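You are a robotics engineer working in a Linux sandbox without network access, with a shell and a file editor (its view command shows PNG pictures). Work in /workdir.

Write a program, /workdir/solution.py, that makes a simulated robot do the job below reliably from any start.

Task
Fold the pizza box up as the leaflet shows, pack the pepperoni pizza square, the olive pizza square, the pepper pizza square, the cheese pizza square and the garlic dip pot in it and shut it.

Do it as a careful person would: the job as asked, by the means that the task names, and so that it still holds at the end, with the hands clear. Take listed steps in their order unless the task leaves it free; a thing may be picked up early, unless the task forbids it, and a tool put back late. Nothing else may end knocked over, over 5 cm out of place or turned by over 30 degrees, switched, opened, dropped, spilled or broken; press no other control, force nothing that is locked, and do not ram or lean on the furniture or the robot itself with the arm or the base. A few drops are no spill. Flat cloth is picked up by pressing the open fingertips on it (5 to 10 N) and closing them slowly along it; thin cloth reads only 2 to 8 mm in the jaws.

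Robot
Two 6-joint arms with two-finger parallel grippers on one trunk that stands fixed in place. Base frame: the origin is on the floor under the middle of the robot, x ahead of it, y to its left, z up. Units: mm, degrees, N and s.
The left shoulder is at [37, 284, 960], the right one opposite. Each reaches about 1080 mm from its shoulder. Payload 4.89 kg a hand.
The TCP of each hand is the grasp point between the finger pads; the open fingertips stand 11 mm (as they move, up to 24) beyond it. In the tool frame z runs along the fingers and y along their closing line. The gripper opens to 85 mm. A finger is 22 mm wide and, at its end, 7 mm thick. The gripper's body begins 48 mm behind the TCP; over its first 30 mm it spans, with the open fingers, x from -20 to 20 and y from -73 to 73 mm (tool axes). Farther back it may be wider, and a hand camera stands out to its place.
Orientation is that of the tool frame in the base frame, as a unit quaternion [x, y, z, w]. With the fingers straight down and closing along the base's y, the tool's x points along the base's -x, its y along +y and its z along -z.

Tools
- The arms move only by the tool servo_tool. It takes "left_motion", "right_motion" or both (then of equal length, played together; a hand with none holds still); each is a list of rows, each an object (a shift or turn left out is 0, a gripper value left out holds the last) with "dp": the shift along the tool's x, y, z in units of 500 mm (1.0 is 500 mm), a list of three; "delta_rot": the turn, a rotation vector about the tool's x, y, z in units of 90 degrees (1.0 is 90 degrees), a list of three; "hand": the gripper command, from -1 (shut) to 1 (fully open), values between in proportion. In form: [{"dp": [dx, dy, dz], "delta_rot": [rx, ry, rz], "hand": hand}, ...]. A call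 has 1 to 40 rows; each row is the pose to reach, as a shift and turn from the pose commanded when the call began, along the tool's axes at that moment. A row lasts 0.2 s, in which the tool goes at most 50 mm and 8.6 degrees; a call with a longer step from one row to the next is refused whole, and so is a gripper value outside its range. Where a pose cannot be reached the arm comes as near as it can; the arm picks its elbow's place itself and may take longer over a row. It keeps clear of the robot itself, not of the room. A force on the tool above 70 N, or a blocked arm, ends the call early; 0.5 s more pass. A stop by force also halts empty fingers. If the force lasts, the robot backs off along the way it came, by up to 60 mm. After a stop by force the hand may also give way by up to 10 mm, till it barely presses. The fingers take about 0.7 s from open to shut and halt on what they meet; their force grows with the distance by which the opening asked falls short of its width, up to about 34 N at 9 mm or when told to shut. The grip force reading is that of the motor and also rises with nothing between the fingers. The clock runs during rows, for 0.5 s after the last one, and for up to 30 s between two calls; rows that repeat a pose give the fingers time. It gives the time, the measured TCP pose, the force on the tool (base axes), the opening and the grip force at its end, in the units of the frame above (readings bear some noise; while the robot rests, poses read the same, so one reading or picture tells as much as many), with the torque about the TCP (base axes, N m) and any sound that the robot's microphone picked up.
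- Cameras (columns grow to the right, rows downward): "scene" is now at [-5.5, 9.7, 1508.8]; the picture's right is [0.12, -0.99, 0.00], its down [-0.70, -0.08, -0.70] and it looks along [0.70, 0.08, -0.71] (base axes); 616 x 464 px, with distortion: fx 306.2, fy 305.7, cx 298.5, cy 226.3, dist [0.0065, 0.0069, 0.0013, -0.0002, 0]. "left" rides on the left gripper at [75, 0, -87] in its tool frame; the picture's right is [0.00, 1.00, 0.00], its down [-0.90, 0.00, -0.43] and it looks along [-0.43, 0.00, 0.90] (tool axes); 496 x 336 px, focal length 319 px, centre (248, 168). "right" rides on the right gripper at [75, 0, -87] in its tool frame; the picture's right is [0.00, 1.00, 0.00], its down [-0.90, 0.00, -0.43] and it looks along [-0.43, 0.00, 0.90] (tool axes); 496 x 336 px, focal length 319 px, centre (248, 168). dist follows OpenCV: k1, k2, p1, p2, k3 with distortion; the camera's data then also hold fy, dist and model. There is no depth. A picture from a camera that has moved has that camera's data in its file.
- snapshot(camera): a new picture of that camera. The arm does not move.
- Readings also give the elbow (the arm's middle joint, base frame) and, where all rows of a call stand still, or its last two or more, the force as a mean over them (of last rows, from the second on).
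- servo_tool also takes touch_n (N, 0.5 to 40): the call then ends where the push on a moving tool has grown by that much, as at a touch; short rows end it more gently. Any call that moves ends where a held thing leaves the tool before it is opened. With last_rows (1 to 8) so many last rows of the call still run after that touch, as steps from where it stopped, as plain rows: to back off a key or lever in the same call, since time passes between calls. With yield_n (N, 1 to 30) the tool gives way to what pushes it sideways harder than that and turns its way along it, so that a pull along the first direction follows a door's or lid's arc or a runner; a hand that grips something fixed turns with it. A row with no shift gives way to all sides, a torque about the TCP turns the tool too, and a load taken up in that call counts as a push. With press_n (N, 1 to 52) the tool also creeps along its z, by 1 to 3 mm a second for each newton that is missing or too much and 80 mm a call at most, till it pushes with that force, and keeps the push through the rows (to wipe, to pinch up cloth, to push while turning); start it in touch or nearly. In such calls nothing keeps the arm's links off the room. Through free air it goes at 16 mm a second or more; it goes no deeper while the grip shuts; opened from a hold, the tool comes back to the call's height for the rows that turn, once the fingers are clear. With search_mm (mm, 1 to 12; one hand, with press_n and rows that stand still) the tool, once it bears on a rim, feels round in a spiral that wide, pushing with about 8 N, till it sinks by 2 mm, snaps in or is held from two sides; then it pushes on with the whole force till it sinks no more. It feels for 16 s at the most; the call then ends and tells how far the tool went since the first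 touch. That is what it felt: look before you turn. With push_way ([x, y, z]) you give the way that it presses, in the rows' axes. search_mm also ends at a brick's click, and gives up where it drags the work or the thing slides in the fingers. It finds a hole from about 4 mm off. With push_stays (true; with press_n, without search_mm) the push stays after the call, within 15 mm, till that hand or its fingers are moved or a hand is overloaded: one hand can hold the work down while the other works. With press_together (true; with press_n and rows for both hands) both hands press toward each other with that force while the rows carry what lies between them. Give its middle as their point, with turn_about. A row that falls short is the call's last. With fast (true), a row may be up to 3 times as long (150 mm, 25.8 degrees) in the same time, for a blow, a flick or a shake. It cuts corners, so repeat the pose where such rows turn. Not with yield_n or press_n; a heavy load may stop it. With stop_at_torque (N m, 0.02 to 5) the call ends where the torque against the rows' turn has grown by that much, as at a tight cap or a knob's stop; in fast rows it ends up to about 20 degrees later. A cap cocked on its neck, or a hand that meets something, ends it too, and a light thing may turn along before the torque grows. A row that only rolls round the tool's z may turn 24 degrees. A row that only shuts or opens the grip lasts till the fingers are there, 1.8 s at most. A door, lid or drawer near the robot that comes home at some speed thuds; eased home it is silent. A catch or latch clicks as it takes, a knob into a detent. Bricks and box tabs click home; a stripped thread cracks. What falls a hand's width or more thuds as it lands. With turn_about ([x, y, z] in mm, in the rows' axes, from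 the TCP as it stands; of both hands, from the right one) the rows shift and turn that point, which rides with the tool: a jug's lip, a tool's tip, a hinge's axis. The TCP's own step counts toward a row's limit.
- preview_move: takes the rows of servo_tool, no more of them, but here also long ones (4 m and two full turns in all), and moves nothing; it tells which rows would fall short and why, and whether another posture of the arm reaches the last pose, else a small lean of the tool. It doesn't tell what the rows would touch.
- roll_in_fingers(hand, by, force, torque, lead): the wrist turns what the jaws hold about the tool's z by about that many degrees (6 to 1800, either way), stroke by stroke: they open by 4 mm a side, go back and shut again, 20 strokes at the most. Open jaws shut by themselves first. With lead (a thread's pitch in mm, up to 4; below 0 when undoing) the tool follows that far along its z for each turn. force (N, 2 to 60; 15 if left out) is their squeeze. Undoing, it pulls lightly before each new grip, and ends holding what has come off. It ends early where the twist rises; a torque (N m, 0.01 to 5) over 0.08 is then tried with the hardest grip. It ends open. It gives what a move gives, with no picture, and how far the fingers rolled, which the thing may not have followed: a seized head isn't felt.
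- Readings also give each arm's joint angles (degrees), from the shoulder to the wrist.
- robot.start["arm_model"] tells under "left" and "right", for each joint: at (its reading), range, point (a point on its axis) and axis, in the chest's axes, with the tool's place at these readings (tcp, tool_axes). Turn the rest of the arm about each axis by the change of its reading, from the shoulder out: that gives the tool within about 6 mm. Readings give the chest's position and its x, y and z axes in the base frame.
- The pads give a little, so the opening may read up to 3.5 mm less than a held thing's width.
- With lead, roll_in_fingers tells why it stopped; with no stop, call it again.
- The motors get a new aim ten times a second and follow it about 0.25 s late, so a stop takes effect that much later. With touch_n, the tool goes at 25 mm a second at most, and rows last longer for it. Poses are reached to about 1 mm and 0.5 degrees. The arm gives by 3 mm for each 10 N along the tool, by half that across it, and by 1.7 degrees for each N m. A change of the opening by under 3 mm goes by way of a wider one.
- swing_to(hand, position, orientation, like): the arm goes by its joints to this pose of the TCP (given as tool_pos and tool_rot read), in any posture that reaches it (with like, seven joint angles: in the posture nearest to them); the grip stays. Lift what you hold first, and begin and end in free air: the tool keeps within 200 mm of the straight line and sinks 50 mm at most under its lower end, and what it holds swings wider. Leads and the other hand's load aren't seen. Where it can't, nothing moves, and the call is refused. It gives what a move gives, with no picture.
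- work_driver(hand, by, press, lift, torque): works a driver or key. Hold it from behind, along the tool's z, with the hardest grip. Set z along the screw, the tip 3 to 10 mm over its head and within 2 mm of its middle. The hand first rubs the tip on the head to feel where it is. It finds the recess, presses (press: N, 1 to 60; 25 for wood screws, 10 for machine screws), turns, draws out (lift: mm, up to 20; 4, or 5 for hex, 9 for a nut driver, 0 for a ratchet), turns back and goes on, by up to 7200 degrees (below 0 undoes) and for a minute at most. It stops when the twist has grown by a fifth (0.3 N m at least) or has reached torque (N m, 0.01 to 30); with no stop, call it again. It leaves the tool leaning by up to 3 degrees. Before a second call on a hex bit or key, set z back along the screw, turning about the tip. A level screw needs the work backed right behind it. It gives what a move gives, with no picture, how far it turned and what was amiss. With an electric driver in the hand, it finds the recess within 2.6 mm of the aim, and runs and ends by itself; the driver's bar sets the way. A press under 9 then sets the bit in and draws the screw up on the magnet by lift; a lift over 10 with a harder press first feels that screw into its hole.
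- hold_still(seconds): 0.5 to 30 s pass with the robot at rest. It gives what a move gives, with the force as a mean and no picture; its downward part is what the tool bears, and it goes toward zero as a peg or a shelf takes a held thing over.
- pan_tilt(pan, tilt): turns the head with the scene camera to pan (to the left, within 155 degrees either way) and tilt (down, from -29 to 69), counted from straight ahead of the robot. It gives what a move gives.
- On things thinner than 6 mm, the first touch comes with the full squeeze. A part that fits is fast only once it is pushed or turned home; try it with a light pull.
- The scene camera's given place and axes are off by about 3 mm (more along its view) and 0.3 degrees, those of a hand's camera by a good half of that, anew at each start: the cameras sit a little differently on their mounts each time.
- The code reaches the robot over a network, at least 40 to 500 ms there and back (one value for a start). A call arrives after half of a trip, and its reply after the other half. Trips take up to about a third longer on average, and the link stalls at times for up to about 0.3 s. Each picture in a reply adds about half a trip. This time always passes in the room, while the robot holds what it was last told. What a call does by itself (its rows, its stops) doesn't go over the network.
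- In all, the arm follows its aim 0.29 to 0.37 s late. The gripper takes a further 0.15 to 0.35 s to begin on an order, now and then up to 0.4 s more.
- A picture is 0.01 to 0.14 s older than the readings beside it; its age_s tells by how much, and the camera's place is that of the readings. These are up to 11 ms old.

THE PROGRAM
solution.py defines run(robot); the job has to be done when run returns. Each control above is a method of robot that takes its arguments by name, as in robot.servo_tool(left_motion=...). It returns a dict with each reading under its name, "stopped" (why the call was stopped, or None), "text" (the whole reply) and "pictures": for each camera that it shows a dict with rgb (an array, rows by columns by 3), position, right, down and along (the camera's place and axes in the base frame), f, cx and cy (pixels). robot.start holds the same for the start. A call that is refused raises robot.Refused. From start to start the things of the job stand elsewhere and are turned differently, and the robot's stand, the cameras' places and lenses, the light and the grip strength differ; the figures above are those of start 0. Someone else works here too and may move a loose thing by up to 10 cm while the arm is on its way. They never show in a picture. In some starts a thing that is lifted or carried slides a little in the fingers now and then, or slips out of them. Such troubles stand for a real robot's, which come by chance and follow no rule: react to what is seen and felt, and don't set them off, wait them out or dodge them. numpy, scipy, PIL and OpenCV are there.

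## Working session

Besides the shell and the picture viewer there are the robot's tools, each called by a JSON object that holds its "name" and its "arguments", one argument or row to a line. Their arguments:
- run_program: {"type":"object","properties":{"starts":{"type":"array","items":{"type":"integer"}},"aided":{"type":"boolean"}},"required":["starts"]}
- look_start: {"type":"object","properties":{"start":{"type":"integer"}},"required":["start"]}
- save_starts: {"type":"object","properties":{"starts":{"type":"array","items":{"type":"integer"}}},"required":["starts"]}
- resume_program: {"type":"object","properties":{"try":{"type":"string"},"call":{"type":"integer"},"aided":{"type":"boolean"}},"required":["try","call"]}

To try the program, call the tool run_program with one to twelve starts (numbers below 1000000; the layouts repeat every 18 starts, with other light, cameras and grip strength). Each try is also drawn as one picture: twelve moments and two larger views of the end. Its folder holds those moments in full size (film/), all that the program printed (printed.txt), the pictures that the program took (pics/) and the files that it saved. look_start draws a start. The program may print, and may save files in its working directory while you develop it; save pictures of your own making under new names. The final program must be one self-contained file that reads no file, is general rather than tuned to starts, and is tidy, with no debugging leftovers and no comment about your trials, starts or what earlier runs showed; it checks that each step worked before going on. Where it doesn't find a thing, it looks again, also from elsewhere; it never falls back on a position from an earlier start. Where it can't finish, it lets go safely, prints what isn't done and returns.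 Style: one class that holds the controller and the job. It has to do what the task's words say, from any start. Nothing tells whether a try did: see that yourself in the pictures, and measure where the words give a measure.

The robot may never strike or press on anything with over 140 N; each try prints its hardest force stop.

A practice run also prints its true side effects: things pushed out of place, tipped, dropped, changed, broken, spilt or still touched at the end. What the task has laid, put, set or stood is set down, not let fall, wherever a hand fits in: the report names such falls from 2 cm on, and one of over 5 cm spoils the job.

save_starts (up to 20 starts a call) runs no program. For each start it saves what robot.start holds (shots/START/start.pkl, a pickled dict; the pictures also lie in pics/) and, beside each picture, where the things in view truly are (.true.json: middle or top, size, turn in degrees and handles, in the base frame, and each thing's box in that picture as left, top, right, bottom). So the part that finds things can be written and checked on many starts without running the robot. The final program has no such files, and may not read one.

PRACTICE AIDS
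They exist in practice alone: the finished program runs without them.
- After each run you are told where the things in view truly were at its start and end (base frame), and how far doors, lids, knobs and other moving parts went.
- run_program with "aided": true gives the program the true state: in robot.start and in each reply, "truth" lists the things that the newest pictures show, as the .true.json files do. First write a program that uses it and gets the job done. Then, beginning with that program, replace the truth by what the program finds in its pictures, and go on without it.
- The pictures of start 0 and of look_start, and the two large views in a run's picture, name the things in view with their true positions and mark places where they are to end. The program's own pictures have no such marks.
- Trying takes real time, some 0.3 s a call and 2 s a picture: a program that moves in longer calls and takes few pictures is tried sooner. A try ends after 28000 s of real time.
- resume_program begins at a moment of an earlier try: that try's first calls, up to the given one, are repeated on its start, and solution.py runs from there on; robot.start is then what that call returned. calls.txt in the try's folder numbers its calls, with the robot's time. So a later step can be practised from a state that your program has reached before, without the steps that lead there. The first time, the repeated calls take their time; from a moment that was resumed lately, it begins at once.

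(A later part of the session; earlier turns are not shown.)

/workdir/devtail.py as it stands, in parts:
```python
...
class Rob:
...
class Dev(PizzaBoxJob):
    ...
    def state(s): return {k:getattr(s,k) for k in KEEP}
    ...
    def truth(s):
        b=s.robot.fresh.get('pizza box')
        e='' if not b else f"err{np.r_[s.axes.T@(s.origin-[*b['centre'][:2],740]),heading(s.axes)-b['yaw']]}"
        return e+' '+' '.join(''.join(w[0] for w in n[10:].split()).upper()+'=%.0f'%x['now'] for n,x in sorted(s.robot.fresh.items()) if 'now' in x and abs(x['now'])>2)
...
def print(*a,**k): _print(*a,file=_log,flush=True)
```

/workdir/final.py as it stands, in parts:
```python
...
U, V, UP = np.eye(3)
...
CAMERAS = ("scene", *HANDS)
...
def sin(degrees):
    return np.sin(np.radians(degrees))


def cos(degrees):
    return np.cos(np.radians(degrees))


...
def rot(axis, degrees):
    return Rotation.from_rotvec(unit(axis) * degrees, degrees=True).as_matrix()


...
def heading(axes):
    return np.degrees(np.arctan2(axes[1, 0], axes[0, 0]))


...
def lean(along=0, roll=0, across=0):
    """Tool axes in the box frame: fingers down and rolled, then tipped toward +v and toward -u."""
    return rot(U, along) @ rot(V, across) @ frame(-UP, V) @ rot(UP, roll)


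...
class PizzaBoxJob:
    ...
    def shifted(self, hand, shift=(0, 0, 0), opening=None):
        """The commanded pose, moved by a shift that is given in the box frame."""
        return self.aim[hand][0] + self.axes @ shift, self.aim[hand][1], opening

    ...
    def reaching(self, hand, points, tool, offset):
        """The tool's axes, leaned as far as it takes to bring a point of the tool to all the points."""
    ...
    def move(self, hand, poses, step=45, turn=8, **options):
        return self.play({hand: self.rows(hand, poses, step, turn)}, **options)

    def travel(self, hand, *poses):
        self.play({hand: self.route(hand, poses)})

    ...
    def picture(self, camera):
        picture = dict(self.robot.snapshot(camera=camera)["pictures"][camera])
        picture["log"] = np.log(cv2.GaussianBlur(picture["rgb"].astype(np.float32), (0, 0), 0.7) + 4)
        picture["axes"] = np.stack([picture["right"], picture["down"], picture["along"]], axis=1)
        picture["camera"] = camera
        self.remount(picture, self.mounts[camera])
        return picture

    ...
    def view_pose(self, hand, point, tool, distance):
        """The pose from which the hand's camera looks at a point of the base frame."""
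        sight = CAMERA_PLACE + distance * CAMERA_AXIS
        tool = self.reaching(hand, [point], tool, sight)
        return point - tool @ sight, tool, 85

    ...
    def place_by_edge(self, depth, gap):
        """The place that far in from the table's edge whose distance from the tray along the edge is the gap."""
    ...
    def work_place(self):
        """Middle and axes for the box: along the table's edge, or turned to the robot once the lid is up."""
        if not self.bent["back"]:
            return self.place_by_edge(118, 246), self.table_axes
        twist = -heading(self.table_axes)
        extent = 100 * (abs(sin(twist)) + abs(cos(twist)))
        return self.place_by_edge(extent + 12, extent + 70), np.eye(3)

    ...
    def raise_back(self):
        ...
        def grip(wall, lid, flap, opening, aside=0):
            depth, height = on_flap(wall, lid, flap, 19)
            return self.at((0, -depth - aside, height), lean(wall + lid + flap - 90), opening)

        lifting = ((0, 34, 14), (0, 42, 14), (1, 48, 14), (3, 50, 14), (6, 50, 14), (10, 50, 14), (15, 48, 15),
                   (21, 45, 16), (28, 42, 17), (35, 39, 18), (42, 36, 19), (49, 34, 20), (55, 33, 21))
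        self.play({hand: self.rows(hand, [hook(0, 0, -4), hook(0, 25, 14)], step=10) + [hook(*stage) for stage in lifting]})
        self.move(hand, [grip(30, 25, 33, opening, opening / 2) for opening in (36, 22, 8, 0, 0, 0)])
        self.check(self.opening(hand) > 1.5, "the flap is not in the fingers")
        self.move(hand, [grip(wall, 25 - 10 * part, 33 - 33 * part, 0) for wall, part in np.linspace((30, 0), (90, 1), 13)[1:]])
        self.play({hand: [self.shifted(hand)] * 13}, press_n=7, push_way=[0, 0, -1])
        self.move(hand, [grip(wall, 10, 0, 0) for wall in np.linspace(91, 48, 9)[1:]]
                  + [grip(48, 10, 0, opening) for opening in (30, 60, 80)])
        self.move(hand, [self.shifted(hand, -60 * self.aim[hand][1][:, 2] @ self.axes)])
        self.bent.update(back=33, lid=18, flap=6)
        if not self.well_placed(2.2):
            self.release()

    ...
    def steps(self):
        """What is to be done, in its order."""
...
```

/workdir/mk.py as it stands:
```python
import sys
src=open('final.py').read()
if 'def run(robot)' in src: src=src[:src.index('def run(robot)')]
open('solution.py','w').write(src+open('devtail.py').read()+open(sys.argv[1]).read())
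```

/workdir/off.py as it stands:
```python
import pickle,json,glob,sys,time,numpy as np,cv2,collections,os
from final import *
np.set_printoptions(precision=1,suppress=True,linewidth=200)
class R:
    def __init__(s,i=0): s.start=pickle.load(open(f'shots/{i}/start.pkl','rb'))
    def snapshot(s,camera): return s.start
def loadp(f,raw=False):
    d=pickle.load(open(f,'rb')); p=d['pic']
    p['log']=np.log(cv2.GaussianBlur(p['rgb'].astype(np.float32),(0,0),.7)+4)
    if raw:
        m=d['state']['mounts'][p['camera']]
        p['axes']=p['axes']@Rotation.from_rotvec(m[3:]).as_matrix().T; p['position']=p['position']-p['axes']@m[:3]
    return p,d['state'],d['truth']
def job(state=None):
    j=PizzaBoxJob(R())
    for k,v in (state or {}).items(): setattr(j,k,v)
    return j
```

View /workdir/shots/4/pics/000_scene.png

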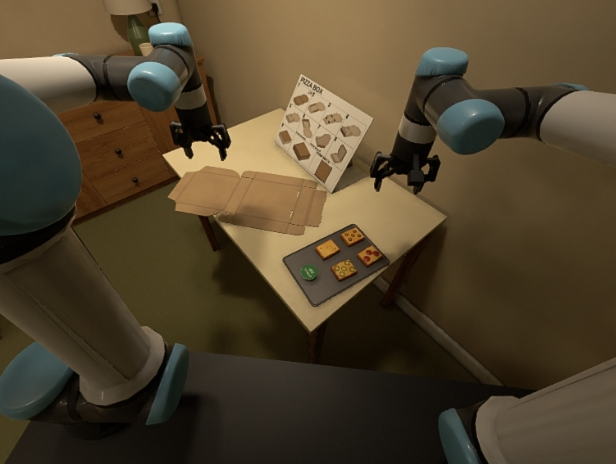

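```bash
cd /workdir && python - <<'E'
s=open('final.py').read()
old=s[s.index("        self.move(hand, [grip(wall, 10, 0, 0) for wall in np.linspace(91, 48, 9)[1:]]"):s.index("        self.bent.update(back=33, lid=18, flap=6)")]
new='''        self.move(hand, [grip(wall, 10, max(0, 80 - wall), 0) for wall in np.linspace(91, 56, 8)[1:]]
                  + [grip(56, 10, 24, opening) for opening in (30, 60, 80)])
        self.move(hand, [self.shifted(hand, (0, 20, 60))], step=15)
'''
s=s.replace(old,new)
s=s.replace('''        twist = -heading(self.table_axes)
        extent = 100 * (abs(sin(twist)) + abs(cos(twist)))
        return self.place_by_edge(extent + 12, extent + 70), np.eye(3)''','''        axes = rot(UP, 8)
        extent = 100 * abs(self.table_axes[:, 0] @ axes).sum()
        return self.place_by_edge(extent + 8, extent + 75), axes''')
open('final.py','w').write(s)
E
python dry.py; cat > e3.py <<'E'
def run(robot):
    j=Dev(Rob(robot))
    try:
        for k,(name,f) in enumerate(j.steps()):
            print('STEP',k,name,'call',j.robot.n); pickle.dump(j.state(),open(f's{k}.pkl','wb'))
            f()
            j.picture('scene'); print('   AFTER',k,j.truth())
            if k==0:
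                j.travel('right',j.view_pose('right',j.tray[0],j.axes@lean(0,-90),330)); j.picture('right')
                for n in ('olive pizza square','garlic dip pot'):
                    c=np.array(j.robot.T[n]['centre']); t=j.reaching('right',[c+70*UP],j.axes@lean(0,-90),13*UP)
                    j.travel('right',(c+70*UP-13*t[:,2],t,82)); j.picture('right')
    except Exception: print(traceback.format_exc())
    try:
        for c in CAMERAS: j.picture(c)
    except Exception: pass
E
python mk.py e3.py
```

```text
0 [695.3 197.5] -1 [698.6 140.4] 8 t=372
1 [701.  204.9] -0 [704.  147.3] 8 t=372
2 [704.1 213.2] 0 [706.9 155. ] 8 t=372
3 [699.3 209.6] -0 [702.5 153.7] 8 t=373
4 [677.1 261. ] -44 [677.1 217.9] 8 t=377
5 [671.7 254.2] -46 [671.7 212.4] 8 t=374
6 [703.9 253.8] -1 [707.3 197.3] 8 t=370
7 [696.3 183.5] 0 [699.1 125. ] 8 t=369
8 [701.8 193.5] 0 [704.7 135.4] 8 t=372
9 [701.5 234.8] -1 [704.9 178.3] 8 t=374
10 [703.3 250.5] -0 [706.3 192.6] 8 t=369
11 [699.3 107. ] -0 [702.3  49.1] 8 t=371
12 [687.7 267.7] -45 [690.2 228. ] 8 t=375 
    8: span 811 l:scoop:20 j7 143 gap 83 cam 85
13 [697.9  86. ] 0 [700.8  27.7] 8 t=373
14 [748.3 113.6] 0 [751.2  55.4] 8 t=375
15 [698.2 283.3] -1 [701.5 226.2] 8 t=373
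16 [743.  220.6] 1 [745.6 161.4] 8 t=373
17 [743.2 235.5] -0 [746.3 178.1] 8 t=371
```

{"name": "run_program", "arguments": {
  "starts": [18,22,30,32,33,47],
  "aided": true
}}

```text
start 18: the program ran to its end; ended at 242 s after 142 calls; force stops 0; side effects: pizza box is still touched; picture: runs/036_start18/film.png
truly, at the start (base frame, mm): pizza box middle [799.0, 186.0, 741.0], turned 12.0 degrees; pepperoni pizza square middle [854.0, -198.0, 754.0], turned 90.0 degrees; pizza box inside top [798.0, 187.0, 743.0], turned 12.0 degrees; olive pizza square middle [859.0, -110.0, 754.0], turned 85.0 degrees; pepper pizza square middle [754.0, -193.0, 754.0], turned 83.0 degrees; cheese pizza square middle [759.0, -105.0, 754.0], turned 89.0 degrees; garlic dip pot middle [660.0, -144.0, 754.0], turned 87.0 degrees; pizza box left back ear middle [656.0, 284.0, 741.0], turned to 0.0 degrees (shut 90.0, open 0.0); pizza box left side middle [680.0, 161.0, 741.0], turned to 0.0 degrees (shut 90.0, open 0.0); pizza box back wall middle [774.0, 309.0, 741.0], turned to -0.0 degrees (shut 90.0, open 0.0); pizza box left lid wing middle [640.0, 408.0, 741.0], turned to 0.0 degrees (shut 90.0, open 0.0); pizza box left front ear middle [706.0, 37.0, 741.0], turned to -0.0 degrees (shut 90.0, open 0.0); pizza box lid middle [749.0, 427.0, 741.0], turned to 0.0 degrees (shut 90.0, open 0.0); pizza box front wall middle [824.0, 62.0, 741.0], turned to -0.0 degrees (shut 90.0, open 0.0); pizza box wall top middle [829.0, 36.0, 741.0], turned to 0.0 degrees (shut 90.0, open 0.0); pizza box right back ear middle [892.0, 332.0, 741.0], turned to 0.0 degrees (shut 90.0, open 0.0)
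truly, at the end (base frame, mm): pizza box middle [711.0, 200.0, 741.0], turned 1.0 degrees; pepperoni pizza square middle [854.0, -198.0, 754.0], turned 90.0 degrees; pizza box inside top [711.0, 202.0, 743.0], turned 1.0 degrees; olive pizza square middle [859.0, -110.0, 754.0], turned 85.0 degrees; cheese pizza square middle [759.0, -105.0, 754.0], turned 89.0 degrees; pizza box back wall middle [709.0, 326.0, 742.0], turned to 0.2 degrees (shut 90.0, open 0.0); pizza box right back ear middle [783.0, 299.0, 769.0], turned to 90.4 degrees (shut 90.0, open 0.0); pizza box left back ear middle [637.0, 298.0, 769.0], turned to 89.3 degrees (shut 90.0, open 0.0); pizza box right side middle [811.0, 201.0, 765.0], turned to 81.0 degrees (shut 90.0, open 0.0); pizza box left side middle [611.0, 199.0, 765.0], turned to 82.5 degrees (shut 90.0, open 0.0); pizza box right front ear middle [783.0, 102.0, 770.0], turned to 88.7 degrees (shut 90.0, open 0.0); pizza box front wall middle [712.0, 74.0, 741.0], turned to -0.0 degrees (shut 90.0, open 0.0); pizza box wall top middle [712.0, 47.0, 742.0], turned to 3.1 degrees (shut 90.0, open 0.0); pizza box inner wall middle [713.0, 22.0, 752.0], turned to 23.3 degrees (shut 90.0, open 0.0); pizza box lid middle [708.0, 446.0, 742.0], turned to -0.2 degrees (shut 90.0, open 0.0); pizza box right lid wing middle [819.0, 451.0, 742.0], turned to 0.1 degrees (shut 90.0, open 0.0)
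truly, parts that move: pizza box left back ear turns from 90 (shut) to 0 (open) degrees: 0 at the start, -25.3 to 164 on the way, 89.3 at the end; pizza box left side turns from 90 (shut) to 0 (open) degrees: 0 at the start, 0 to 145.4 on the way, 82.5 at the end; pizza box back wall turns from 90 (shut) to 0 (open) degrees: -0 at the start, -0 to 0.2 on the way, 0.2 at the end; pizza box left lid wing turns from 90 (shut) to 0 (open) degrees: 0 at the start, 0 to 0.2 on the way, 0.2 at the end; pizza box left front ear turns from 90 (shut) to 0 (open) degrees: -0 at the start, -25.3 to 164.8 on the way, 89.5 at the end; pizza box lid turns from 90 (shut) to 0 (open) degrees: 0 at the start, -0.2 to 0.1 on the way, -0.2 at the end; pizza box front wall turns from 90 (shut) to 0 (open) degrees: -0 at the start, -0.1 to 0.1 on the way, -0 at the end; pizza box wall top turns from 90 (shut) to 0 (open) degrees: 0 at the start, -0.3 to 13.8 on the way, 3.1 at the end

start 22: the program ran to its end; ended at 311 s after 172 calls; force stops 0; side effects: pizza box is still touched; picture: runs/036_start22/film.png
truly, at the start (base frame, mm): pizza box middle [733.0, 188.0, 741.0], turned -7.0 degrees; pepperoni pizza square middle [505.0, -167.0, 754.0], turned 40.0 degrees; pizza box inside top [733.0, 190.0, 743.0], turned -7.0 degrees; olive pizza square middle [576.0, -115.0, 754.0], turned 35.0 degrees; pepper pizza square middle [446.0, -87.0, 754.0], turned 33.0 degrees; cheese pizza square middle [517.0, -34.0, 754.0], turned 39.0 degrees; garlic dip pot middle [423.0, 17.0, 754.0], turned 37.0 degrees; pizza box left back ear middle [629.0, 328.0, 741.0], turned to 0.0 degrees (shut 90.0, open 0.0); pizza box left side middle [613.0, 204.0, 741.0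], turned to 0.0 degrees (shut 90.0, open 0.0); baking tray middle [483.0, -63.0, 744.0], turned 37.0 degrees; pizza box inner wall middle [710.0, 10.0, 741.0], turned to 0.0 degrees (shut 90.0, open 0.0); pizza box back wall middle [748.0, 313.0, 741.0], turned to -0.0 degrees (shut 90.0, open 0.0); pizza box wall top middle [713.0, 36.0, 741.0], turned to -0.0 degrees (shut 90.0, open 0.0); pizza box left lid wing middle [654.0, 450.0, 741.0], turned to 0.0 degrees (shut 90.0, open 0.0); pizza box front wall middle [717.0, 64.0, 741.0], turned to -0.0 degrees (shut 90.0, open 0.0); pizza box left front ear middle [597.0, 77.0, 741.0], turned to 0.0 degrees (shut 90.0, open 0.0)
truly, at the end (base frame, mm): pizza box middle [687.0, 262.0, 741.0], turned -43.0 degrees; pizza box inside top [688.0, 264.0, 743.0], turned -43.0 degrees; pizza box back wall middle [773.0, 355.0, 741.0], turned to 0.2 degrees (shut 90.0, open 0.0); pizza box left back ear middle [701.0, 384.0, 769.0], turned to 89.0 degrees (shut 90.0, open 0.0); pizza box right back ear middle [808.0, 285.0, 769.0], turned to 89.1 degrees (shut 90.0, open 0.0); pizza box left front ear middle [568.0, 237.0, 769.0], turned to 87.7 degrees (shut 90.0, open 0.0); pizza box front wall middle [602.0, 170.0, 742.0], turned to -0.0 degrees (shut 90.0, open 0.0); pizza box left side middle [614.0, 330.0, 765.0], turned to 82.5 degrees (shut 90.0, open 0.0); pizza box right front ear middle [674.0, 142.0, 770.0], turned to 90.6 degrees (shut 90.0, open 0.0); pizza box right side middle [761.0, 194.0, 765.0], turned to 80.7 degrees (shut 90.0, open 0.0); pizza box wall top middle [583.0, 150.0, 742.0], turned to 4.8 degrees (shut 90.0, open 0.0); pizza box inner wall middle [567.0, 132.0, 752.0], turned to 20.6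 degrees (shut 90.0, open 0.0); pizza box lid middle [854.0, 444.0, 742.0], turned to -0.2 degrees (shut 90.0, open 0.0); pizza box right lid wing middle [938.0, 371.0, 742.0], turned to 0.2 degrees (shut 90.0, open 0.0); baking tray middle [483.0, -63.0, 744.0], turned 37.0 degrees; pizza box lid flap middle [933.0, 529.0, 742.0], turned to 0.3 degrees (shut 90.0, open 0.0)
truly, parts that move: pizza box left back ear turns from 90 (shut) to 0 (open) degrees: 0 at the start, -20.9 to 163.9 on the way, 89 at the end; pizza box left side turns from 90 (shut) to 0 (open) degrees: 0 at the start, 0 to 143.5 on the way, 82.5 at the end; pizza box inner wall turns from 90 (shut) to 0 (open) degrees: 0 at the start, 0 to 48.8 on the way, 20.6 at the end; pizza box back wall turns from 90 (shut) to 0 (open) degrees: -0 at the start, -0.1 to 0.2 on the way, 0.2 at the end; pizza box wall top turns from 90 (shut) to 0 (open) degrees: -0 at the start, -0.3 to 17.9 on the way, 4.8 at the end; pizza box left lid wing turns from 90 (shut) to 0 (open) degrees: 0 at the start, 0 to 0.4 on the way, 0.3 at the end; pizza box front wall turns from 90 (shut) to 0 (open) degrees: -0 at the start, -0.1 to 0.4 on the way, -0 at the end; pizza box left front ear turns from 90 (shut) to 0 (open) degrees: 0 at the start, -20.9 to 163.3 on the way, 87.7 at the end

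start 30: the program ran to its end; ended at 466 s after 213 calls; force stops 0; side effects: none; picture: runs/036_start30/film.png
truly, at the start (base frame, mm): pizza box middle [702.0, 177.0, 741.0], turned -35.0 degrees; pepperoni pizza square middle [636.0, -210.0, 754.0], turned 56.0 degrees; pizza box inside top [703.0, 179.0, 743.0], turned -35.0 degrees; olive pizza square middle [688.0, -140.0, 754.0], turned 51.0 degrees; pepper pizza square middle [556.0, -150.0, 754.0], turned 49.0 degrees; cheese pizza square middle [608.0, -80.0, 754.0], turned 55.0 degrees; garlic dip pot middle [505.0, -57.0, 754.0], turned 53.0 degrees; baking tray middle [584.0, -117.0, 744.0], turned 53.0 degrees; pizza box left back ear middle [676.0, 349.0, 741.0], turned to 0.0 degrees (shut 90.0, open 0.0); pizza box left side middle [604.0, 247.0, 741.0], turned to 0.0 degrees (shut 90.0, open 0.0); pizza box back wall middle [775.0, 280.0, 741.0], turned to -0.0 degrees (shut 90.0, open 0.0); pizza box left lid wing middle [756.0, 445.0, 741.0], turned to 0.0 degrees (shut 90.0, open 0.0); pizza box lid middle [845.0, 378.0, 741.0], turned to 0.0 degrees (shut 90.0, open 0.0); pizza box inner wall middle [599.0, 30.0, 741.0], turned to 0.0 degrees (shut 90.0, open 0.0); pizza box wall top middle [614.0, 52.0, 741.0], turned to 0.0 degrees (shut 90.0, open 0.0); pizza box left front ear middle [530.0, 143.0, 741.0], turned to -0.0 degrees (shut 90.0, open 0.0)
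truly, at the end (base frame, mm): pizza box middle [684.0, 220.0, 741.0], turned 9.0 degrees; pizza box inside top [684.0, 222.0, 743.0], turned 9.0 degrees; olive pizza square middle [688.0, -140.0, 754.0], turned 51.0 degrees; pepper pizza square middle [556.0, -150.0, 754.0], turned 49.0 degrees; cheese pizza square middle [608.0, -80.0, 754.0], turned 55.0 degrees; garlic dip pot middle [505.0, -57.0, 754.0], turned 53.0 degrees; pizza box left side middle [588.0, 205.0, 766.0], turned to 89.0 degrees (shut 90.0, open 0.0); pizza box lid flap middle [642.0, 487.0, 927.0], turned to 58.2 degrees (shut 90.0, open 0.0); pizza box wall top middle [699.0, 123.0, 790.0], turned to 85.5 degrees (shut 90.0, open 0.0); pizza box left back ear middle [600.0, 307.0, 766.0], turned to 90.0 degrees (shut 90.0, open 0.0); pizza box right side middle [780.0, 235.0, 766.0], turned to 89.0 degrees (shut 90.0, open 0.0); pizza box back wall middle [665.0, 341.0, 755.0], turned to 33.7 degrees (shut 90.0, open 0.0); pizza box right back ear middle [738.0, 328.0, 766.0], turned to 89.6 degrees (shut 90.0, open 0.0); pizza box left lid wing middle [565.0, 401.0, 853.0], turned to 97.3 degrees (shut 90.0, open 0.0); pizza box lid middle [652.0, 426.0, 838.0], turned to 12.8 degrees (shut 90.0, open 0.0); pizza box right lid wing middle [743.0, 429.0, 853.0], turned to 96.2 degrees (shut 90.0, open 0.0)
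truly, parts that move: pizza box left back ear turns from 90 (shut) to 0 (open) degrees: 0 at the start, -24.4 to 164.1 on the way, 90 at the end; pizza box left side turns from 90 (shut) to 0 (open) degrees: 0 at the start, 0 to 145 on the way, 89 at the end; pizza box back wall turns from 90 (shut) to 0 (open) degrees: -0 at the start, -0.2 to 87.9 on the way, 33.7 at the end; pizza box left lid wing turns from 90 (shut) to 0 (open) degrees: 0 at the start, -2 to 172 on the way, 97.3 at the end; pizza box lid turns from 90 (shut) to 0 (open) degrees: 0 at the start, -0.2 to 44.2 on the way, 12.8 at the end; pizza box inner wall turns from 90 (shut) to 0 (open) degrees: 0 at the start, 0 to 121.7 on the way, 93.7 at the end; pizza box wall top turns from 90 (shut) to 0 (open) degrees: 0 at the start, -0.2 to 88.8 on the way, 85.5 at the end; pizza box left front ear turns from 90 (shut) to 0 (open) degrees: -0 at the start, -24.4 to 163.8 on the way, 89.6 at the end

start 32: the program ran to its end; ended at 292 s after 163 calls; force stops 0; side effects: pizza box is still touched; picture: runs/036_start32/film.png
truly, at the start (base frame, mm): pizza box middle [816.0, 113.0, 741.0], turned 37.0 degrees; pepperoni pizza square middle [722.0, -186.0, 754.0], turned -91.0 degrees; pizza box inside top [815.0, 114.0, 743.0], turned 37.0 degrees; olive pizza square middle [716.0, -273.0, 754.0], turned -96.0 degrees; pepper pizza square middle [822.0, -192.0, 754.0], turned -98.0 degrees; cheese pizza square middle [816.0, -280.0, 754.0], turned -92.0 degrees; garlic dip pot middle [916.0, -243.0, 754.0], turned -94.0 degrees; pizza box left back ear middle [645.0, 141.0, 741.0], turned to 0.0 degrees (shut 90.0, open 0.0); pizza box left lid wing middle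 [578.0, 246.0, 741.0], turned to 0.0 degrees (shut 90.0, open 0.0); pizza box left side middle [720.0, 40.0, 741.0], turned to 0.0 degrees (shut 90.0, open 0.0); pizza box back wall middle [741.0, 213.0, 741.0], turned to -0.0 degrees (shut 90.0, open 0.0); pizza box lid middle [669.0, 310.0, 741.0], turned to -0.0 degrees (shut 90.0, open 0.0); pizza box lid flap middle [599.0, 403.0, 741.0], turned to 0.0 degrees (shut 90.0, open 0.0); baking tray middle [816.0, -236.0, 744.0], turned -94.0 degrees; pizza box left front ear middle [796.0, -62.0, 741.0], turned to -0.0 degrees (shut 90.0, open 0.0); pizza box right lid wing middle [755.0, 379.0, 741.0], turned to 0.0 degrees (shut 90.0, open 0.0)
truly, at the end (base frame, mm): pizza box middle [763.0, 101.0, 741.0], turned 2.0 degrees; pepperoni pizza square middle [722.0, -186.0, 754.0], turned -91.0 degrees; pizza box inside top [763.0, 103.0, 743.0], turned 2.0 degrees; olive pizza square middle [716.0, -273.0, 754.0], turned -96.0 degrees; pepper pizza square middle [822.0, -192.0, 754.0], turned -98.0 degrees; cheese pizza square middle [816.0, -280.0, 754.0], turned -92.0 degrees; garlic dip pot middle [916.0, -243.0, 754.0], turned -94.0 degrees; pizza box left side middle [666.0, 98.0, 766.0], turned to 89.2 degrees (shut 90.0, open 0.0); pizza box left back ear middle [690.0, 198.0, 766.0], turned to 89.6 degrees (shut 90.0, open 0.0); pizza box inner wall middle [766.0, 7.0, 766.0], turned to 90.8 degrees (shut 90.0, open 0.0); pizza box wall top middle [766.0, 3.0, 790.0], turned to 88.4 degrees (shut 90.0, open 0.0); pizza box back wall middle [759.0, 224.0, 753.0], turned to 29.5 degrees (shut 90.0, open 0.0); pizza box right side middle [860.0, 104.0, 766.0], turned to 89.2 degrees (shut 90.0, open 0.0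); pizza box right back ear middle [830.0, 201.0, 766.0], turned to 91.1 degrees (shut 90.0, open 0.0); pizza box lid flap middle [754.0, 392.0, 918.0], turned to 13.4 degrees (shut 90.0, open 0.0); pizza box right front ear middle [834.0, 5.0, 766.0], turned to 89.6 degrees (shut 90.0, open 0.0)
truly, parts that move: pizza box left back ear turns from 90 (shut) to 0 (open) degrees: 0 at the start, -22.4 to 165.5 on the way, 89.6 at the end; pizza box left lid wing turns from 90 (shut) to 0 (open) degrees: 0 at the start, 0 to 0.2 on the way, 0.2 at the end; pizza box left side turns from 90 (shut) to 0 (open) degrees: 0 at the start, 0 to 144.3 on the way, 89.2 at the end; pizza box back wall turns from 90 (shut) to 0 (open) degrees: -0 at the start, -0.1 to 85.5 on the way, 29.5 at the end; pizza box lid turns from 90 (shut) to 0 (open) degrees: -0 at the start, -0.2 to 43.7 on the way, 15.3 at the end; pizza box lid flap turns from 90 (shut) to 0 (open) degrees: 0 at the start, -2.1 to 46.4 on the way, 13.4 at the end; pizza box left front ear turns from 90 (shut) to 0 (open) degrees: -0 at the start, -22.4 to 164.9 on the way, 89.6 at the end; pizza box right lid wing turns from 90 (shut) to 0 (open) degrees: 0 at the start, 0 to 0.4 on the way, 0.3 at the end

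start 33: the program ran to its end; ended at 356 s after 188 calls; force stops 0; side effects: pizza box is still touched; picture: runs/036_start33/film.png
truly, at the start (base frame, mm): pizza box middle [799.0, 319.0, 741.0], turned 21.0 degrees; pepperoni pizza square middle [716.0, -19.0, 754.0], turned -89.0 degrees; pizza box inside top [799.0, 320.0, 743.0], turned 21.0 degrees; olive pizza square middle [713.0, -107.0, 754.0], turned -94.0 degrees; pepper pizza square middle [816.0, -23.0, 754.0], turned -96.0 degrees; cheese pizza square middle [813.0, -111.0, 754.0], turned -90.0 degrees; garlic dip pot middle [911.0, -70.0, 754.0], turned -92.0 degrees; pizza box left side middle [687.0, 276.0, 741.0], turned to 0.0 degrees (shut 90.0, open 0.0); pizza box left back ear middle [642.0, 393.0, 741.0], turned to 0.0 degrees (shut 90.0, open 0.0); pizza box left front ear middle [733.0, 157.0, 741.0], turned to -0.0 degrees (shut 90.0, open 0.0); pizza box left lid wing middle [606.0, 512.0, 741.0], turned to 0.0 degrees (shut 90.0, open 0.0); pizza box back wall middle [754.0, 436.0, 741.0], turned to -0.0 degrees (shut 90.0, open 0.0); baking tray middle [811.0, -67.0, 744.0], turned -92.0 degrees; pizza box lid middle [711.0, 549.0, 741.0], turned to 0.0 degrees (shut 90.0, open 0.0); pizza box front wall middle [844.0, 201.0, 741.0], turned to -0.0 degrees (shut 90.0, open 0.0); pizza box wall top middle [854.0, 176.0, 741.0], turned to 0.0 degrees (shut 90.0, open 0.0)
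truly, at the end (base frame, mm): pizza box middle [716.0, 283.0, 741.0], turned 1.0 degrees; pizza box inside top [716.0, 284.0, 743.0], turned 1.0 degrees; pepper pizza square middle [816.0, -23.0, 754.0], turned -96.0 degrees; garlic dip pot middle [911.0, -70.0, 754.0], turned -92.0 degrees; pizza box back wall middle [714.0, 408.0, 741.0], turned to 0.2 degrees (shut 90.0, open 0.0); pizza box right back ear middle [788.0, 382.0, 769.0], turned to 89.6 degrees (shut 90.0, open 0.0); pizza box left back ear middle [642.0, 380.0, 769.0], turned to 88.7 degrees (shut 90.0, open 0.0); pizza box left front ear middle [647.0, 183.0, 769.0], turned to 89.5 degrees (shut 90.0, open 0.0); pizza box front wall middle [718.0, 157.0, 742.0], turned to -0.0 degrees (shut 90.0, open 0.0); pizza box right front ear middle [789.0, 186.0, 770.0], turned to 90.3 degrees (shut 90.0, open 0.0); pizza box right side middle [816.0, 284.0, 765.0], turned to 81.2 degrees (shut 90.0, open 0.0); pizza box left side middle [617.0, 281.0, 765.0], turned to 82.7 degrees (shut 90.0, open 0.0); pizza box wall top middle [718.0, 130.0, 742.0], turned to 3.9 degrees (shut 90.0, open 0.0); pizza box inner wall middle [719.0, 105.0, 751.0], turned to 19.8 degrees (shut 90.0, open 0.0); pizza box lid middle [713.0, 529.0, 742.0], turned to -0.1 degrees (shut 90.0, open 0.0); pizza box right lid wing middle [824.0, 534.0, 742.0], turned to 0.2 degrees (shut 90.0, open 0.0)
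truly, parts that move: pizza box left side turns from 90 (shut) to 0 (open) degrees: 0 at the start, 0 to 143.1 on the way, 82.7 at the end; pizza box left back ear turns from 90 (shut) to 0 (open) degrees: 0 at the start, -19.9 to 163 on the way, 88.7 at the end; pizza box left front ear turns from 90 (shut) to 0 (open) degrees: -0 at the start, -19.9 to 164.3 on the way, 89.5 at the end; pizza box left lid wing turns from 90 (shut) to 0 (open) degrees: 0 at the start, 0 to 0.4 on the way, 0.3 at the end; pizza box back wall turns from 90 (shut) to 0 (open) degrees: -0 at the start, -0 to 0.2 on the way, 0.2 at the end; pizza box lid turns from 90 (shut) to 0 (open) degrees: 0 at the start, -0.1 to 0.1 on the way, -0.1 at the end; pizza box front wall turns from 90 (shut) to 0 (open) degrees: -0 at the start, -0.1 to 0.1 on the way, -0 at the end; pizza box wall top turns from 90 (shut) to 0 (open) degrees: 0 at the start, -0.4 to 17.9 on the way, 3.9 at the end

start 47: the program ran to its end; ended at 402 s after 208 calls; force stops 0; side effects: none; picture: runs/036_start47/film.png
truly, at the start (base frame, mm): pizza box middle [786.0, 144.0, 741.0], turned -6.0 degrees; pepperoni pizza square middle [851.0, -191.0, 754.0], turned -82.0 degrees; pizza box inside top [786.0, 146.0, 743.0], turned -6.0 degrees; olive pizza square middle [859.0, -279.0, 754.0], turned -87.0 degrees; pepper pizza square middle [951.0, -183.0, 754.0], turned -89.0 degrees; cheese pizza square middle [958.0, -270.0, 754.0], turned -83.0 degrees; garlic dip pot middle [1051.0, -218.0, 754.0], turned -85.0 degrees; pizza box left side middle [666.0, 158.0, 741.0], turned to 0.0 degrees (shut 90.0, open 0.0); pizza box left front ear middle [652.0, 31.0, 741.0], turned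 to -0.0 degrees (shut 90.0, open 0.0); pizza box left back ear middle [680.0, 282.0, 741.0], turned to 0.0 degrees (shut 90.0, open 0.0); pizza box front wall middle [772.0, 19.0, 741.0], turned to -0.0 degrees (shut 90.0, open 0.0); pizza box back wall middle [800.0, 269.0, 741.0], turned to -0.0 degrees (shut 90.0, open 0.0); pizza box left lid wing middle [703.0, 405.0, 741.0], turned to 0.0 degrees (shut 90.0, open 0.0); pizza box wall top middle [769.0, -8.0, 741.0], turned to -0.0 degrees (shut 90.0, open 0.0); pizza box inner wall middle [766.0, -34.0, 741.0], turned to 0.0 degrees (shut 90.0, open 0.0); baking tray middle [951.0, -227.0, 744.0], turned -85.0 degrees
truly, at the end (base frame, mm): pizza box middle [702.0, 46.0, 741.0], turned 8.0 degrees; pizza box inside top [701.0, 48.0, 743.0], turned 8.0 degrees; pepper pizza square middle [951.0, -183.0, 754.0], turned -89.0 degrees; cheese pizza square middle [958.0, -270.0, 754.0], turned -83.0 degrees; garlic dip pot middle [1051.0, -218.0, 754.0], turned -85.0 degrees; pizza box lid flap middle [668.0, 298.0, 938.0], turned to 61.1 degrees (shut 90.0, open 0.0); pizza box left side middle [606.0, 33.0, 766.0], turned to 89.0 degrees (shut 90.0, open 0.0); pizza box wall top middle [715.0, -51.0, 790.0], turned to 86.5 degrees (shut 90.0, open 0.0); pizza box left back ear middle [619.0, 135.0, 766.0], turned to 89.3 degrees (shut 90.0, open 0.0); pizza box inner wall middle [714.0, -48.0, 766.0], turned to 92.6 degrees (shut 90.0, open 0.0); pizza box right side middle [798.0, 59.0, 766.0], turned to 89.0 degrees (shut 90.0, open 0.0); pizza box back wall middle [685.0, 167.0, 755.0], turned to 34.6 degrees (shut 90.0, open 0.0); pizza box right back ear middle [758.0, 154.0, 766.0], turned to 88.5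 degrees (shut 90.0, open 0.0); pizza box left lid wing middle [587.0, 221.0, 859.0], turned to 96.4 degrees (shut 90.0, open 0.0); pizza box lid middle [675.0, 246.0, 844.0], turned to 16.8 degrees (shut 90.0, open 0.0); pizza box right lid wing middle [765.0, 245.0, 859.0], turned to 97.0 degrees (shut 90.0, open 0.0)
truly, parts that move: pizza box left side turns from 90 (shut) to 0 (open) degrees: 0 at the start, 0 to 145.7 on the way, 89 at the end; pizza box left front ear turns from 90 (shut) to 0 (open) degrees: -0 at the start, -26.2 to 165.6 on the way, 89.6 at the end; pizza box left back ear turns from 90 (shut) to 0 (open) degrees: 0 at the start, -26.2 to 165.1 on the way, 89.3 at the end; pizza box front wall turns from 90 (shut) to 0 (open) degrees: -0 at the start, -0.2 to 90.7 on the way, 89.4 at the end; pizza box back wall turns from 90 (shut) to 0 (open) degrees: -0 at the start, -0.2 to 88.3 on the way, 34.6 at the end; pizza box left lid wing turns from 90 (shut) to 0 (open) degrees: 0 at the start, -1.1 to 172 on the way, 96.4 at the end; pizza box wall top turns from 90 (shut) to 0 (open) degrees: -0 at the start, -0.2 to 89.5 on the way, 86.5 at the end; pizza box inner wall turns from 90 (shut) to 0 (open) degrees: 0 at the start, 0 to 121.9 on the way, 92.6 at the end
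```

```bash
cd /workdir && for k in 18 22 33; do echo == $k; grep -n "STEP 7" runs/036_start$k/log.txt; awk '/STEP 7/{f=1} f' runs/036_start$k/log.txt | grep -v "^  File\|^    [a-z]\|\^\^" | cut -c1-150 | grep -v "engage:6[0-9]*.*TOUCH" | tail -26 | head -40; done | cut -c1-140 | head -60; echo; tail -22 runs/036_start32/log.txt | cut -c1-170
```

```text
== 18
126:STEP 7 lock the front wall call 120
STEP 7 lock the front wall call 120
#121 196s locate:469 r tip[  -0.7 -199.8  184.6] e[-0.8 -1.4  2.2] F[-0.1  0.1 -0.3] w85 j-68 oF[-3.3 -2.5 23.8] 
   FIT sr  q=17.0 [710.2 197.6 741.3] 0.6 err[ 0.2 -0.4  1.3 -0.4] LBE=89 LFE=90 LS=81 RBE=90 RFE=89 RS=81
#124 200s engage:670 r tip[   1.4 -183.7   28.8] e[ 1.4  0.4 -1.4] F[-0.5  0.5  0.2] w50 j-158 oF[-3.8 -2.4 24.7] 
#126 205s press:273 r tip[   2.6 -174.9    1.1] e[1.1 4.  1.2] F[ 0.6 -9.7  0.8] w52 j-157 oF[-3.  -0.1 24.7] 
#127 209s scoop:692 r tip[   2.4 -144.5   44.9] e[-0.1  0.1  4.6] F[-2.6 -8.2 11.8] w52 j-155 oF[-2.2  5.  25.5] 
#128 210s scoop:695 r tip[   1.4 -190.7   36.5] e[-1.2  1.5  0.4] F[-0.2 -0.4 -0.2] w51 j-159 oF[-3.8  4.6 26.9] 
#129 214s roll_front:774 r tip[   0.3 -142.9   68.3] e[ 0.3  1.  -1.1] F[-0.  -0.1 -0.4] w0 j-154 oF[-2.   4.2 24.5] 
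#130 217s roll_front:776 r tip[  0.6 -81.6  55.8] e[0.6 1.6 0.2] F[0.  0.6 0. ] w38 j-150 oF[-2.5  3.9 23.8] 
#131 220s roll_front:781 r tip[  0.6 -86.2  29.8] e[ 0.5 -0.3 -0.7] F[-0.7 -0.2 -0.5] w31 j-151 oF[-1.8  4.1 23.5] 
#132 222s roll_front:781 r tip[ -0.4 -92.8  19.7] e[-0.3  0.3  0.9] F[ 0.3  0.3 -0.5] w17 j-151 oF[-2.5  4.3 24.7] 
#133 225s roll_front:784 r tip[  9.2 -97.6  28.6] e[-0.7 -0.8  0.7] F[0.3 0.3 0. ] w6 j-154 oF[-1.7  3.4 24.2] 
#134 227s press:273 r tip[  8.1 -97.1   9.4] e[ -1.5   0.  -19. ] F[-4.1 -4.  19.7] w6 j-153 oF[-1.3  1.5 23.7] 
#135 229s press:273 r tip[  8.  -96.9   9.4] e[-2.8 -0.4  4.3] F[-4.5 -5.4 34.4] w6 j-154 oF[-1.3  2.2 24.5] 
#136 232s press:273 r tip[  7.8 -97.2   9.4] e[-4.  -1.1  7.5] F[-5.9 -4.9 47.5] w6 j-154 oF[ 0.2  2.2 22.2] 
#137 239s roll_front:790 r tip[  6.4 -96.4   5. ] e[-2.   0.   3.5] F[ 2.  -2.9 38.3] w57 j-153 oF[-1.2  2.2 24.5] 
#138 240s rise:278 r tip[  5.5 -97.2  28.3] e[ -1.3  -0.7 -80. ] F[-0.3 -1.4  0.5] w67 j-154 oF[-1.2  2.4 25.1] stopped in row 4 (right hand
#139 241s rise:278 r tip[ 11.8 -95.8 104.6] e[ 2.6  0.7 -2.1] F[-0.9 -0.4 -0.6] w55 j-154 oF[-1.9  2.5 24. ] 
Traceback (most recent call last):
RuntimeError: the tabs did not click into their slots

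== 22
160:STEP 7 lock the front wall call 151
STEP 7 lock the front wall call 151
#152 261s locate:469 r tip[  -2.1 -197.7  183.1] e[-2.1  0.6  0.8] F[-0.5  0.5 -0.7] w85 j-11 oF[-0.1 -1.5 24.8] 
   FIT sr  q=19.2 [686.2 261.5 741.2] -42.3 err[-0.1  0.5  1.2  0.7] LBE=89 LFE=89 LS=81 RBE=89 RFE=91 RS=81
#155 265s engage:670 r tip[  -0.3 -183.4   29.3] e[-0.4  0.6 -1. ] F[-0.3  0.8  0.1] w50 j-101 oF[-1.2 -1.9 24.6] 
#157 269s press:273 r tip[   0.6 -175.3    1.6] e[ 0.1  4.2 -0.2] F[  0.5 -12.3   3.2] w53 j-101 oF[-0.7  0.7 23.5] 
#158 274s scoop:692 r tip[   0.3 -146.3   45.6] e[-0.2 -1.   5.7] F[ 1.4 -8.1  8.7] w52 j-100 oF[-0.4  1.6 26.1] 
#159 275s scoop:695 r tip[   1.6 -193.7   39.4] e[ 1.1 -0.6  3.8] F[ 0.6 -0.2 -0.5] w50 j-101 oF[-1.  2. 22.] 
#160 278s roll_front:774 r tip[  -1.2 -143.2   66.3] e[-1.1  1.7 -3. ] F[ 1.2  0.3 -0.6] w0 j-100 oF[ 0.3  0.8 24.4] 
#161 282s roll_front:776 r tip[ -0.5 -84.8  56.1] e[-0.5 -0.6 -0.2] F[ 0.1 -0.6 -0.8] w44 j-99 oF[-0.4  1.9 23.6] 
#162 285s roll_front:781 r tip[ -0.  -86.8  30.5] e[-0.   0.  -0.2] F[ 0.2  0.6 -0.2] w31 j-99 oF[-0.7  2.3 24.2] 
#163 286s roll_front:781 r tip[  0.2 -94.6  18.9] e[ 0.2 -0.5  0.1] F[ 0.1 -0.4  0.4] w17 j-100 oF[-0.8  2.  25. ] 
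#164 290s roll_front:784 r tip[  9.6 -97.9  27.9] e[-0.4 -0.  -0.1] F[ 0.5 -0.4  0.5] w8 j-85 oF[-0.4  1.5 24. ] 
#165 292s press:273 r tip[  8.3 -96.5   9.4] e[ -1.5   1.3 -18.7] F[-0.5 -1.8 18.8] w5 j-85 oF[ 0.   0.6 25.9] 
#166 295s press:273 r tip[  8.4 -95.4   8.8] e[-1.6  0.7  3.5] F[ 0.3 -4.6 34.2] w7 j-84 oF[ 0.   2.1 23.7] 
#167 297s press:273 r tip[  8.4 -94.8   8.8] e[-2.7 -0.1  7.2] F[ 1.4 -5.7 49. ] w8 j-84 oF[ 1.   3.2 24.2] 
#168 308s roll_front:790 r tip[  3.8 -93.8   5. ] e[-3.   0.   3.5] F[ 0.7 -1.  34.1] w60 j-86 oF[-0.6  3.1 25. ] 
#169 310s rise:278 r tip[  6.1 -99.6  92.2] e[ -2.   -5.6 -13.8] F[-0.1  0.3  0. ] w55 j-85 oF[ 0.2  2.3 24.6] 
Traceback (most recent call last):
RuntimeError: the tabs did not click into their slots

== 33
181:STEP 7 lock the front wall call 167
STEP 7 lock the front wall call 167
#168 306s locate:469 r tip[   0.7 -195.5  182.7] e[0.7 2.9 0.4] F[-0.1  0.4 -0.1] w85 j-62 oF[-1.  -0.6 24.2] 
   FIT sr  q=12.5 [716.  280.5 741.2] 0.5 err[ 0.  -0.5  1.2 -0.5] LBE=89 LFE=90 LS=82 RBE=90 RFE=90 RS=81
#171 311s engage:670 r tip[   1.6 -185.4   30.3] e[ 1.7 -1.3  0.1] F[ 0.1 -0.4  0.2] w50 j-153 oF[-0.7 -1.4 25.3] 
#173 316s press:273 r tip[  -0.  -175.1    1.6] e[0.9 4.5 0.3] F[ -0.8 -11.    1.5] w52 j-152 oF[-0.4  1.3 24.4] 
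#174 321s scoop:692 r tip[   0.4 -146.6   45.2] e[ 0.1 -1.7  4.6] F[-1.7 -8.9  9.7] w52 j-150 oF[-2.7  1.7 26.1] 
#175 323s scoop:695 r tip[  -0.4 -190.1   37. ] e[-0.7  2.5  0.7] F[-0.2 -0.8  0.1] w50 j-153 oF[-2.4  1.7 23.3] 
#176 327s roll_front:774 r tip[   0.  -144.8   68.8] e[ 0.1 -0.6 -0.5] F[-0.4 -0.5 -0.5] w0 j-149 oF[-2.6  1.3 24.2] 
#177 331s roll_front:776 r tip[  0.4 -83.   55. ] e[ 0.5  0.5 -0.6] F[ 0.5 -0.1 -0.7] w38 j-146 oF[-1.5  1.4 24.5] 
#178 333s roll_front:781 r tip[  0.3 -86.1  31.5] e[0.3 0.  1. ] F[0.2 0.3 0.5] w30 j-146 oF[-1.7  2.2 24.8] 
#179 335s roll_front:781 r tip[ -0.8 -93.6  18.7] e[-0.8 -0.3 -0.1] F[0. 0. 0.] w17 j-146 oF[-1.3  1.7 24.2] 
#180 338s roll_front:784 r tip[  9.7 -98.   27.3] e[-0.2 -1.  -0.6] F[ 0.1 -1.4 -0.6] w7 j-149 oF[-0.9  1.  24.8] 
#181 341s press:273 r tip[  9.4 -96.6   9.6] e[ -0.6   0.9 -18.2] F[-4.2 -1.7 18.3] w7 j-149 oF[-1.8  2.  25.3] 

STEP 9 fold the lid's far wing in call 159
#160 291s bend_by_grip:836 l tip[114.8 261.9 222.6] e[-21.8  -8.6  10.5] F[-0.  -1.  -0.6] w80 j-22 oF[ 0.2 -2.1 25.7]  left hand out of reach, approached as far as the a
Traceback (most recent call last):
  File "solution.py", line 949, in run
    f()
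    ~^^
  File "solution.py", line 859, in fold_wing
    self.bend_by_grip(gripping, 130, 70, 30)
    ~~~~~~~~~~~~~~~~~^^^^^^^^^^^^^^^^^^^^^^^
  File "solution.py", line 836, in bend_by_grip
    self.travel("left", pose(0, 80, 75))
    ~~~~~~~~~~~^^^^^^^^^^^^^^^^^^^^^^^^^
  File "solution.py", line 264, in travel
    self.play({hand: self.route(hand, poses)})
    ~~~~~~~~~^^^^^^^^^^^^^^^^^^^^^^^^^^^^^^^^^
  File "solution.py", line 229, in play
    self.check("out of reach" not in self.now["text"], "a pose is out of reach")
    ~~~~~~~~~~^^^^^^^^^^^^^^^^^^^^^^^^^^^^^^^^^^^^^^^^^^^^^^^^^^^^^^^^^^^^^^^^^^
  File "solution.py", line 128, in check
    raise RuntimeError(trouble)
RuntimeError: a pose is out of reach
```

```bash
cd /workdir && for k in 18 22 30 32 33 47; do echo == $k $(grep STEP runs/036_start$k/log.txt | awk '{print $2":"$NF}' | tr '\n' ' '); echo drags $(grep -c "drag:.* l .*" runs/036_start$k/log.txt | awk '{print $1/4}') scoops $(awk '/STEP/{printf " | "} /scoop:/{n++; if(n%2==1) printf "x"}' runs/036_start$k/log.txt);  grep FIT runs/036_start$k/log.txt | sed 's/.*FIT \([a-z]*\).*q=\([0-9.]*\).*err\(\[[^]]*\]\).*/\1 q\2 \3/' | tr -s ' ' | tr '\n' ';' | cut -c1-900; echo; done
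```

```text
== 18 0:0 1:43 2:70 3:85 4:94 5:100 6:114 7:120
drags 3 scoops | | xxx | x | | | | | x
s q11.4 [ 3.1 -0.1 -8.7 -0.5];slr q50.6 [-0.7 -0.6 1.2 -0.1];slr q49.1 [-0.9 -1.3 1.4 -0.6];slr q52.2 [-1. -1. 1.3 -0.4];slr q47.2 [-0.8 -1.1 1.3 -0.4];slr q66.0 [-1.5 -0.9 1.3 -0.3];slrslr q164.8 [-0.2 -0.8 1.3 -0.3];sl q16.2 [ 0.2 -1. 1.3 -0.2];sl q17.9 [ 0.4 -1. 1.3 -0.1];sl q10.1 [ 0.1 -0.9 1.3 -0.4];sr q14.7 [-0.1 -0.6 1.3 -0.3];sr q17.0 [ 0.2 -0.4 1.3 -0.4];

== 22 0:0 1:65 2:91 3:116 4:125 5:131 6:145 7:151
drags 5 scoops | | xxx | xxx | | | | | x
s q8.9 [-0.6 4.8 -3.5 0.2];slr q50.4 [-1.7 -1.1 1.1 -0.2];slr q58.4 [-2.2 -1.2 1.1 -0.3];slr q55.2 [-1.6 -1.1 1.1 0.2];slr q54.1 [-1.8 -0.8 1. 0.6];slr q56.9 [-1.6 -1. 1.2 0.2];slr q52.2 [-1.4 -1.2 1.2 0.1];slr q56.1 [-1.5 -1. 1.2 0. ];slr q57.1 [-0. -0.4 1.2 0.7];slrslr q173.4 [ 0.1 0.4 1.2 -0. ];sl q14.3 [-0.3 0.2 1.2 -0.1];sl q20.8 [0. 0.2 1.2 0.1];sl q15.8 [-0.8 0.5 1.2 0.5];sr q18.1 [-0.5 0.6 1.2 0.7];sr q19.2 [-0.1 0.5 1.2 0.7];

== 30 0:0 1:43 2:69 3:89 4:98 5:104 6:118 7:124 8:144 9:165 10:192 11:202
drags 3 scoops | | xxx | xx | | | | | x | x | | |
s q10.1 [ 4.3 8.3 -8.4 -0.3];slr q57.5 [-2.7 0.5 1. 0.7];slr q60.7 [-2.4 0. 1.4 0.6];slr q57.6 [-2.6 -0.1 1.2 -0.1];slr q63.9 [-3. -0.2 1.2 -0.1];slr q32.0 [-1. 0.3 1.2 0.1];slrslr q183.7 [-0.8 0.2 1.2 -0.2];sl q15.3 [-0.8 0.7 1.2 -0.2];sl q25.5 [-0.4 -0.2 1.2 0.2];sl q16.7 [-0.2 0.6 1.2 -0.1];sr q22.1 [-0.7 0.6 1.2 -0.1];sr q26.0 [-0.4 0.8 1.2 -0.1];sl q17.2 [-0.2 -0.1 1.2 0. ];sl q12.1 [-5.5 0.7 1.2 -1.2];sl q4.7 [-5.5 10. 1.2 -0. ];

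== 32 0:0 1:34 2:65 3:85 4:94 5:100 6:114 7:120 8:139 9:159
drags 2 scoops | | xxxx | xx | | | | | x | x |
s q5.5 [-1.6 -4. -0.5 -0.2];slr q52.9 [ 0. -1.4 1.3 -0.1];slr q44.7 [-0.8 -1.2 1.3 0. ];slr q45.4 [-0.2 -1.3 1.3 0.1];slr q61.9 [-1.7 -0.2 1.3 0.3];slrslr q155.2 [-0.6 0.5 1.3 0.2];sl q15.4 [0.4 0.7 1.3 0.4];sl q16.8 [ 0.5 0.5 1.3 -0.3];sl q10.3 [ 0.5 0.1 1.3 -0.1];sr q13.5 [ 0.8 0.1 1.3 -0.5];sr q15.1 [-0.5 0.1 1.3 -0.3];sl q20.2 [ 0.1 -0.9 1.3 0. ];

== 33 0:0 1:79 2:112 3:132 4:141 5:147 6:161 7:167
drags 7 scoops | | xxxxx | xx | | | | | x
s q7.9 [ 8.6 1.3 -5. -0.2];slr q32.6 [-1.5 1.2 2.2 0.4];slr q41.9 [-1.9 1.9 1.3 0.3];slr q52.8 [-0.9 1.2 1.1 0.2];slr q56.8 [-2. 1. 1. 0.2];slr q51.5 [-1.3 2.2 0.9 -0.2];slr q44.6 [-1.8 1.1 1.2 -0.4];slr q46.8 [-1.5 2.1 1.2 -0.6];slr q35.1 [-1.2 2. 1.2 -0.6];slr q45.7 [-0.6 -0.6 1.2 -0.9];slrslr q164.1 [ 0.3 0.1 1.2 -0.5];sl q16.4 [-0.5 0.1 1.2 -0.5];sl q16.8 [-0.3 -0.6 1.2 0.3];sl q10.2 [ 0.1 -0.1 1.2 -0.4];sr q11.8 [ 1.9 -0.5 1.2 -0.8];sr q12.5 [ 0. -0.5 1.2 -0.5];

== 47 0:0 1:34 2:60 3:85 4:94 5:100 6:114 7:120 8:139 9:160 10:187 11:197
drags 2 scoops | | xxx | xxx | | | | | x | x | | |
s q13.3 [ 1.2 1. -3. -0.4];slr q23.8 [-0.8 -1.1 1.2 0. ];slr q27.9 [-1.7 -2.3 1.1 0.7];slr q24.3 [-1.2 -2. 1.1 0.7];slr q89.3 [-2.4 0.1 1.1 0.6];slrslr q166.3 [-0.8 -1.1 1.1 0.5];sl q17.8 [-0.4 -1.5 1.1 0.5];sl q20.9 [-0.4 -1.1 1.1 0.3];sl q13.3 [-1.4 -0.5 1.1 -0.3];sr q20.1 [-0.6 -0.3 1.1 -0. ];sr q19.4 [-0.3 -0.4 1.1 -0.1];sl q23.6 [-0.7 -1.3 1.1 0.2];sl q27.8 [-0.8 1.2 1.1 -0.2];sl q11.7 [-0.8 2.7 1.1 -0.4];
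```

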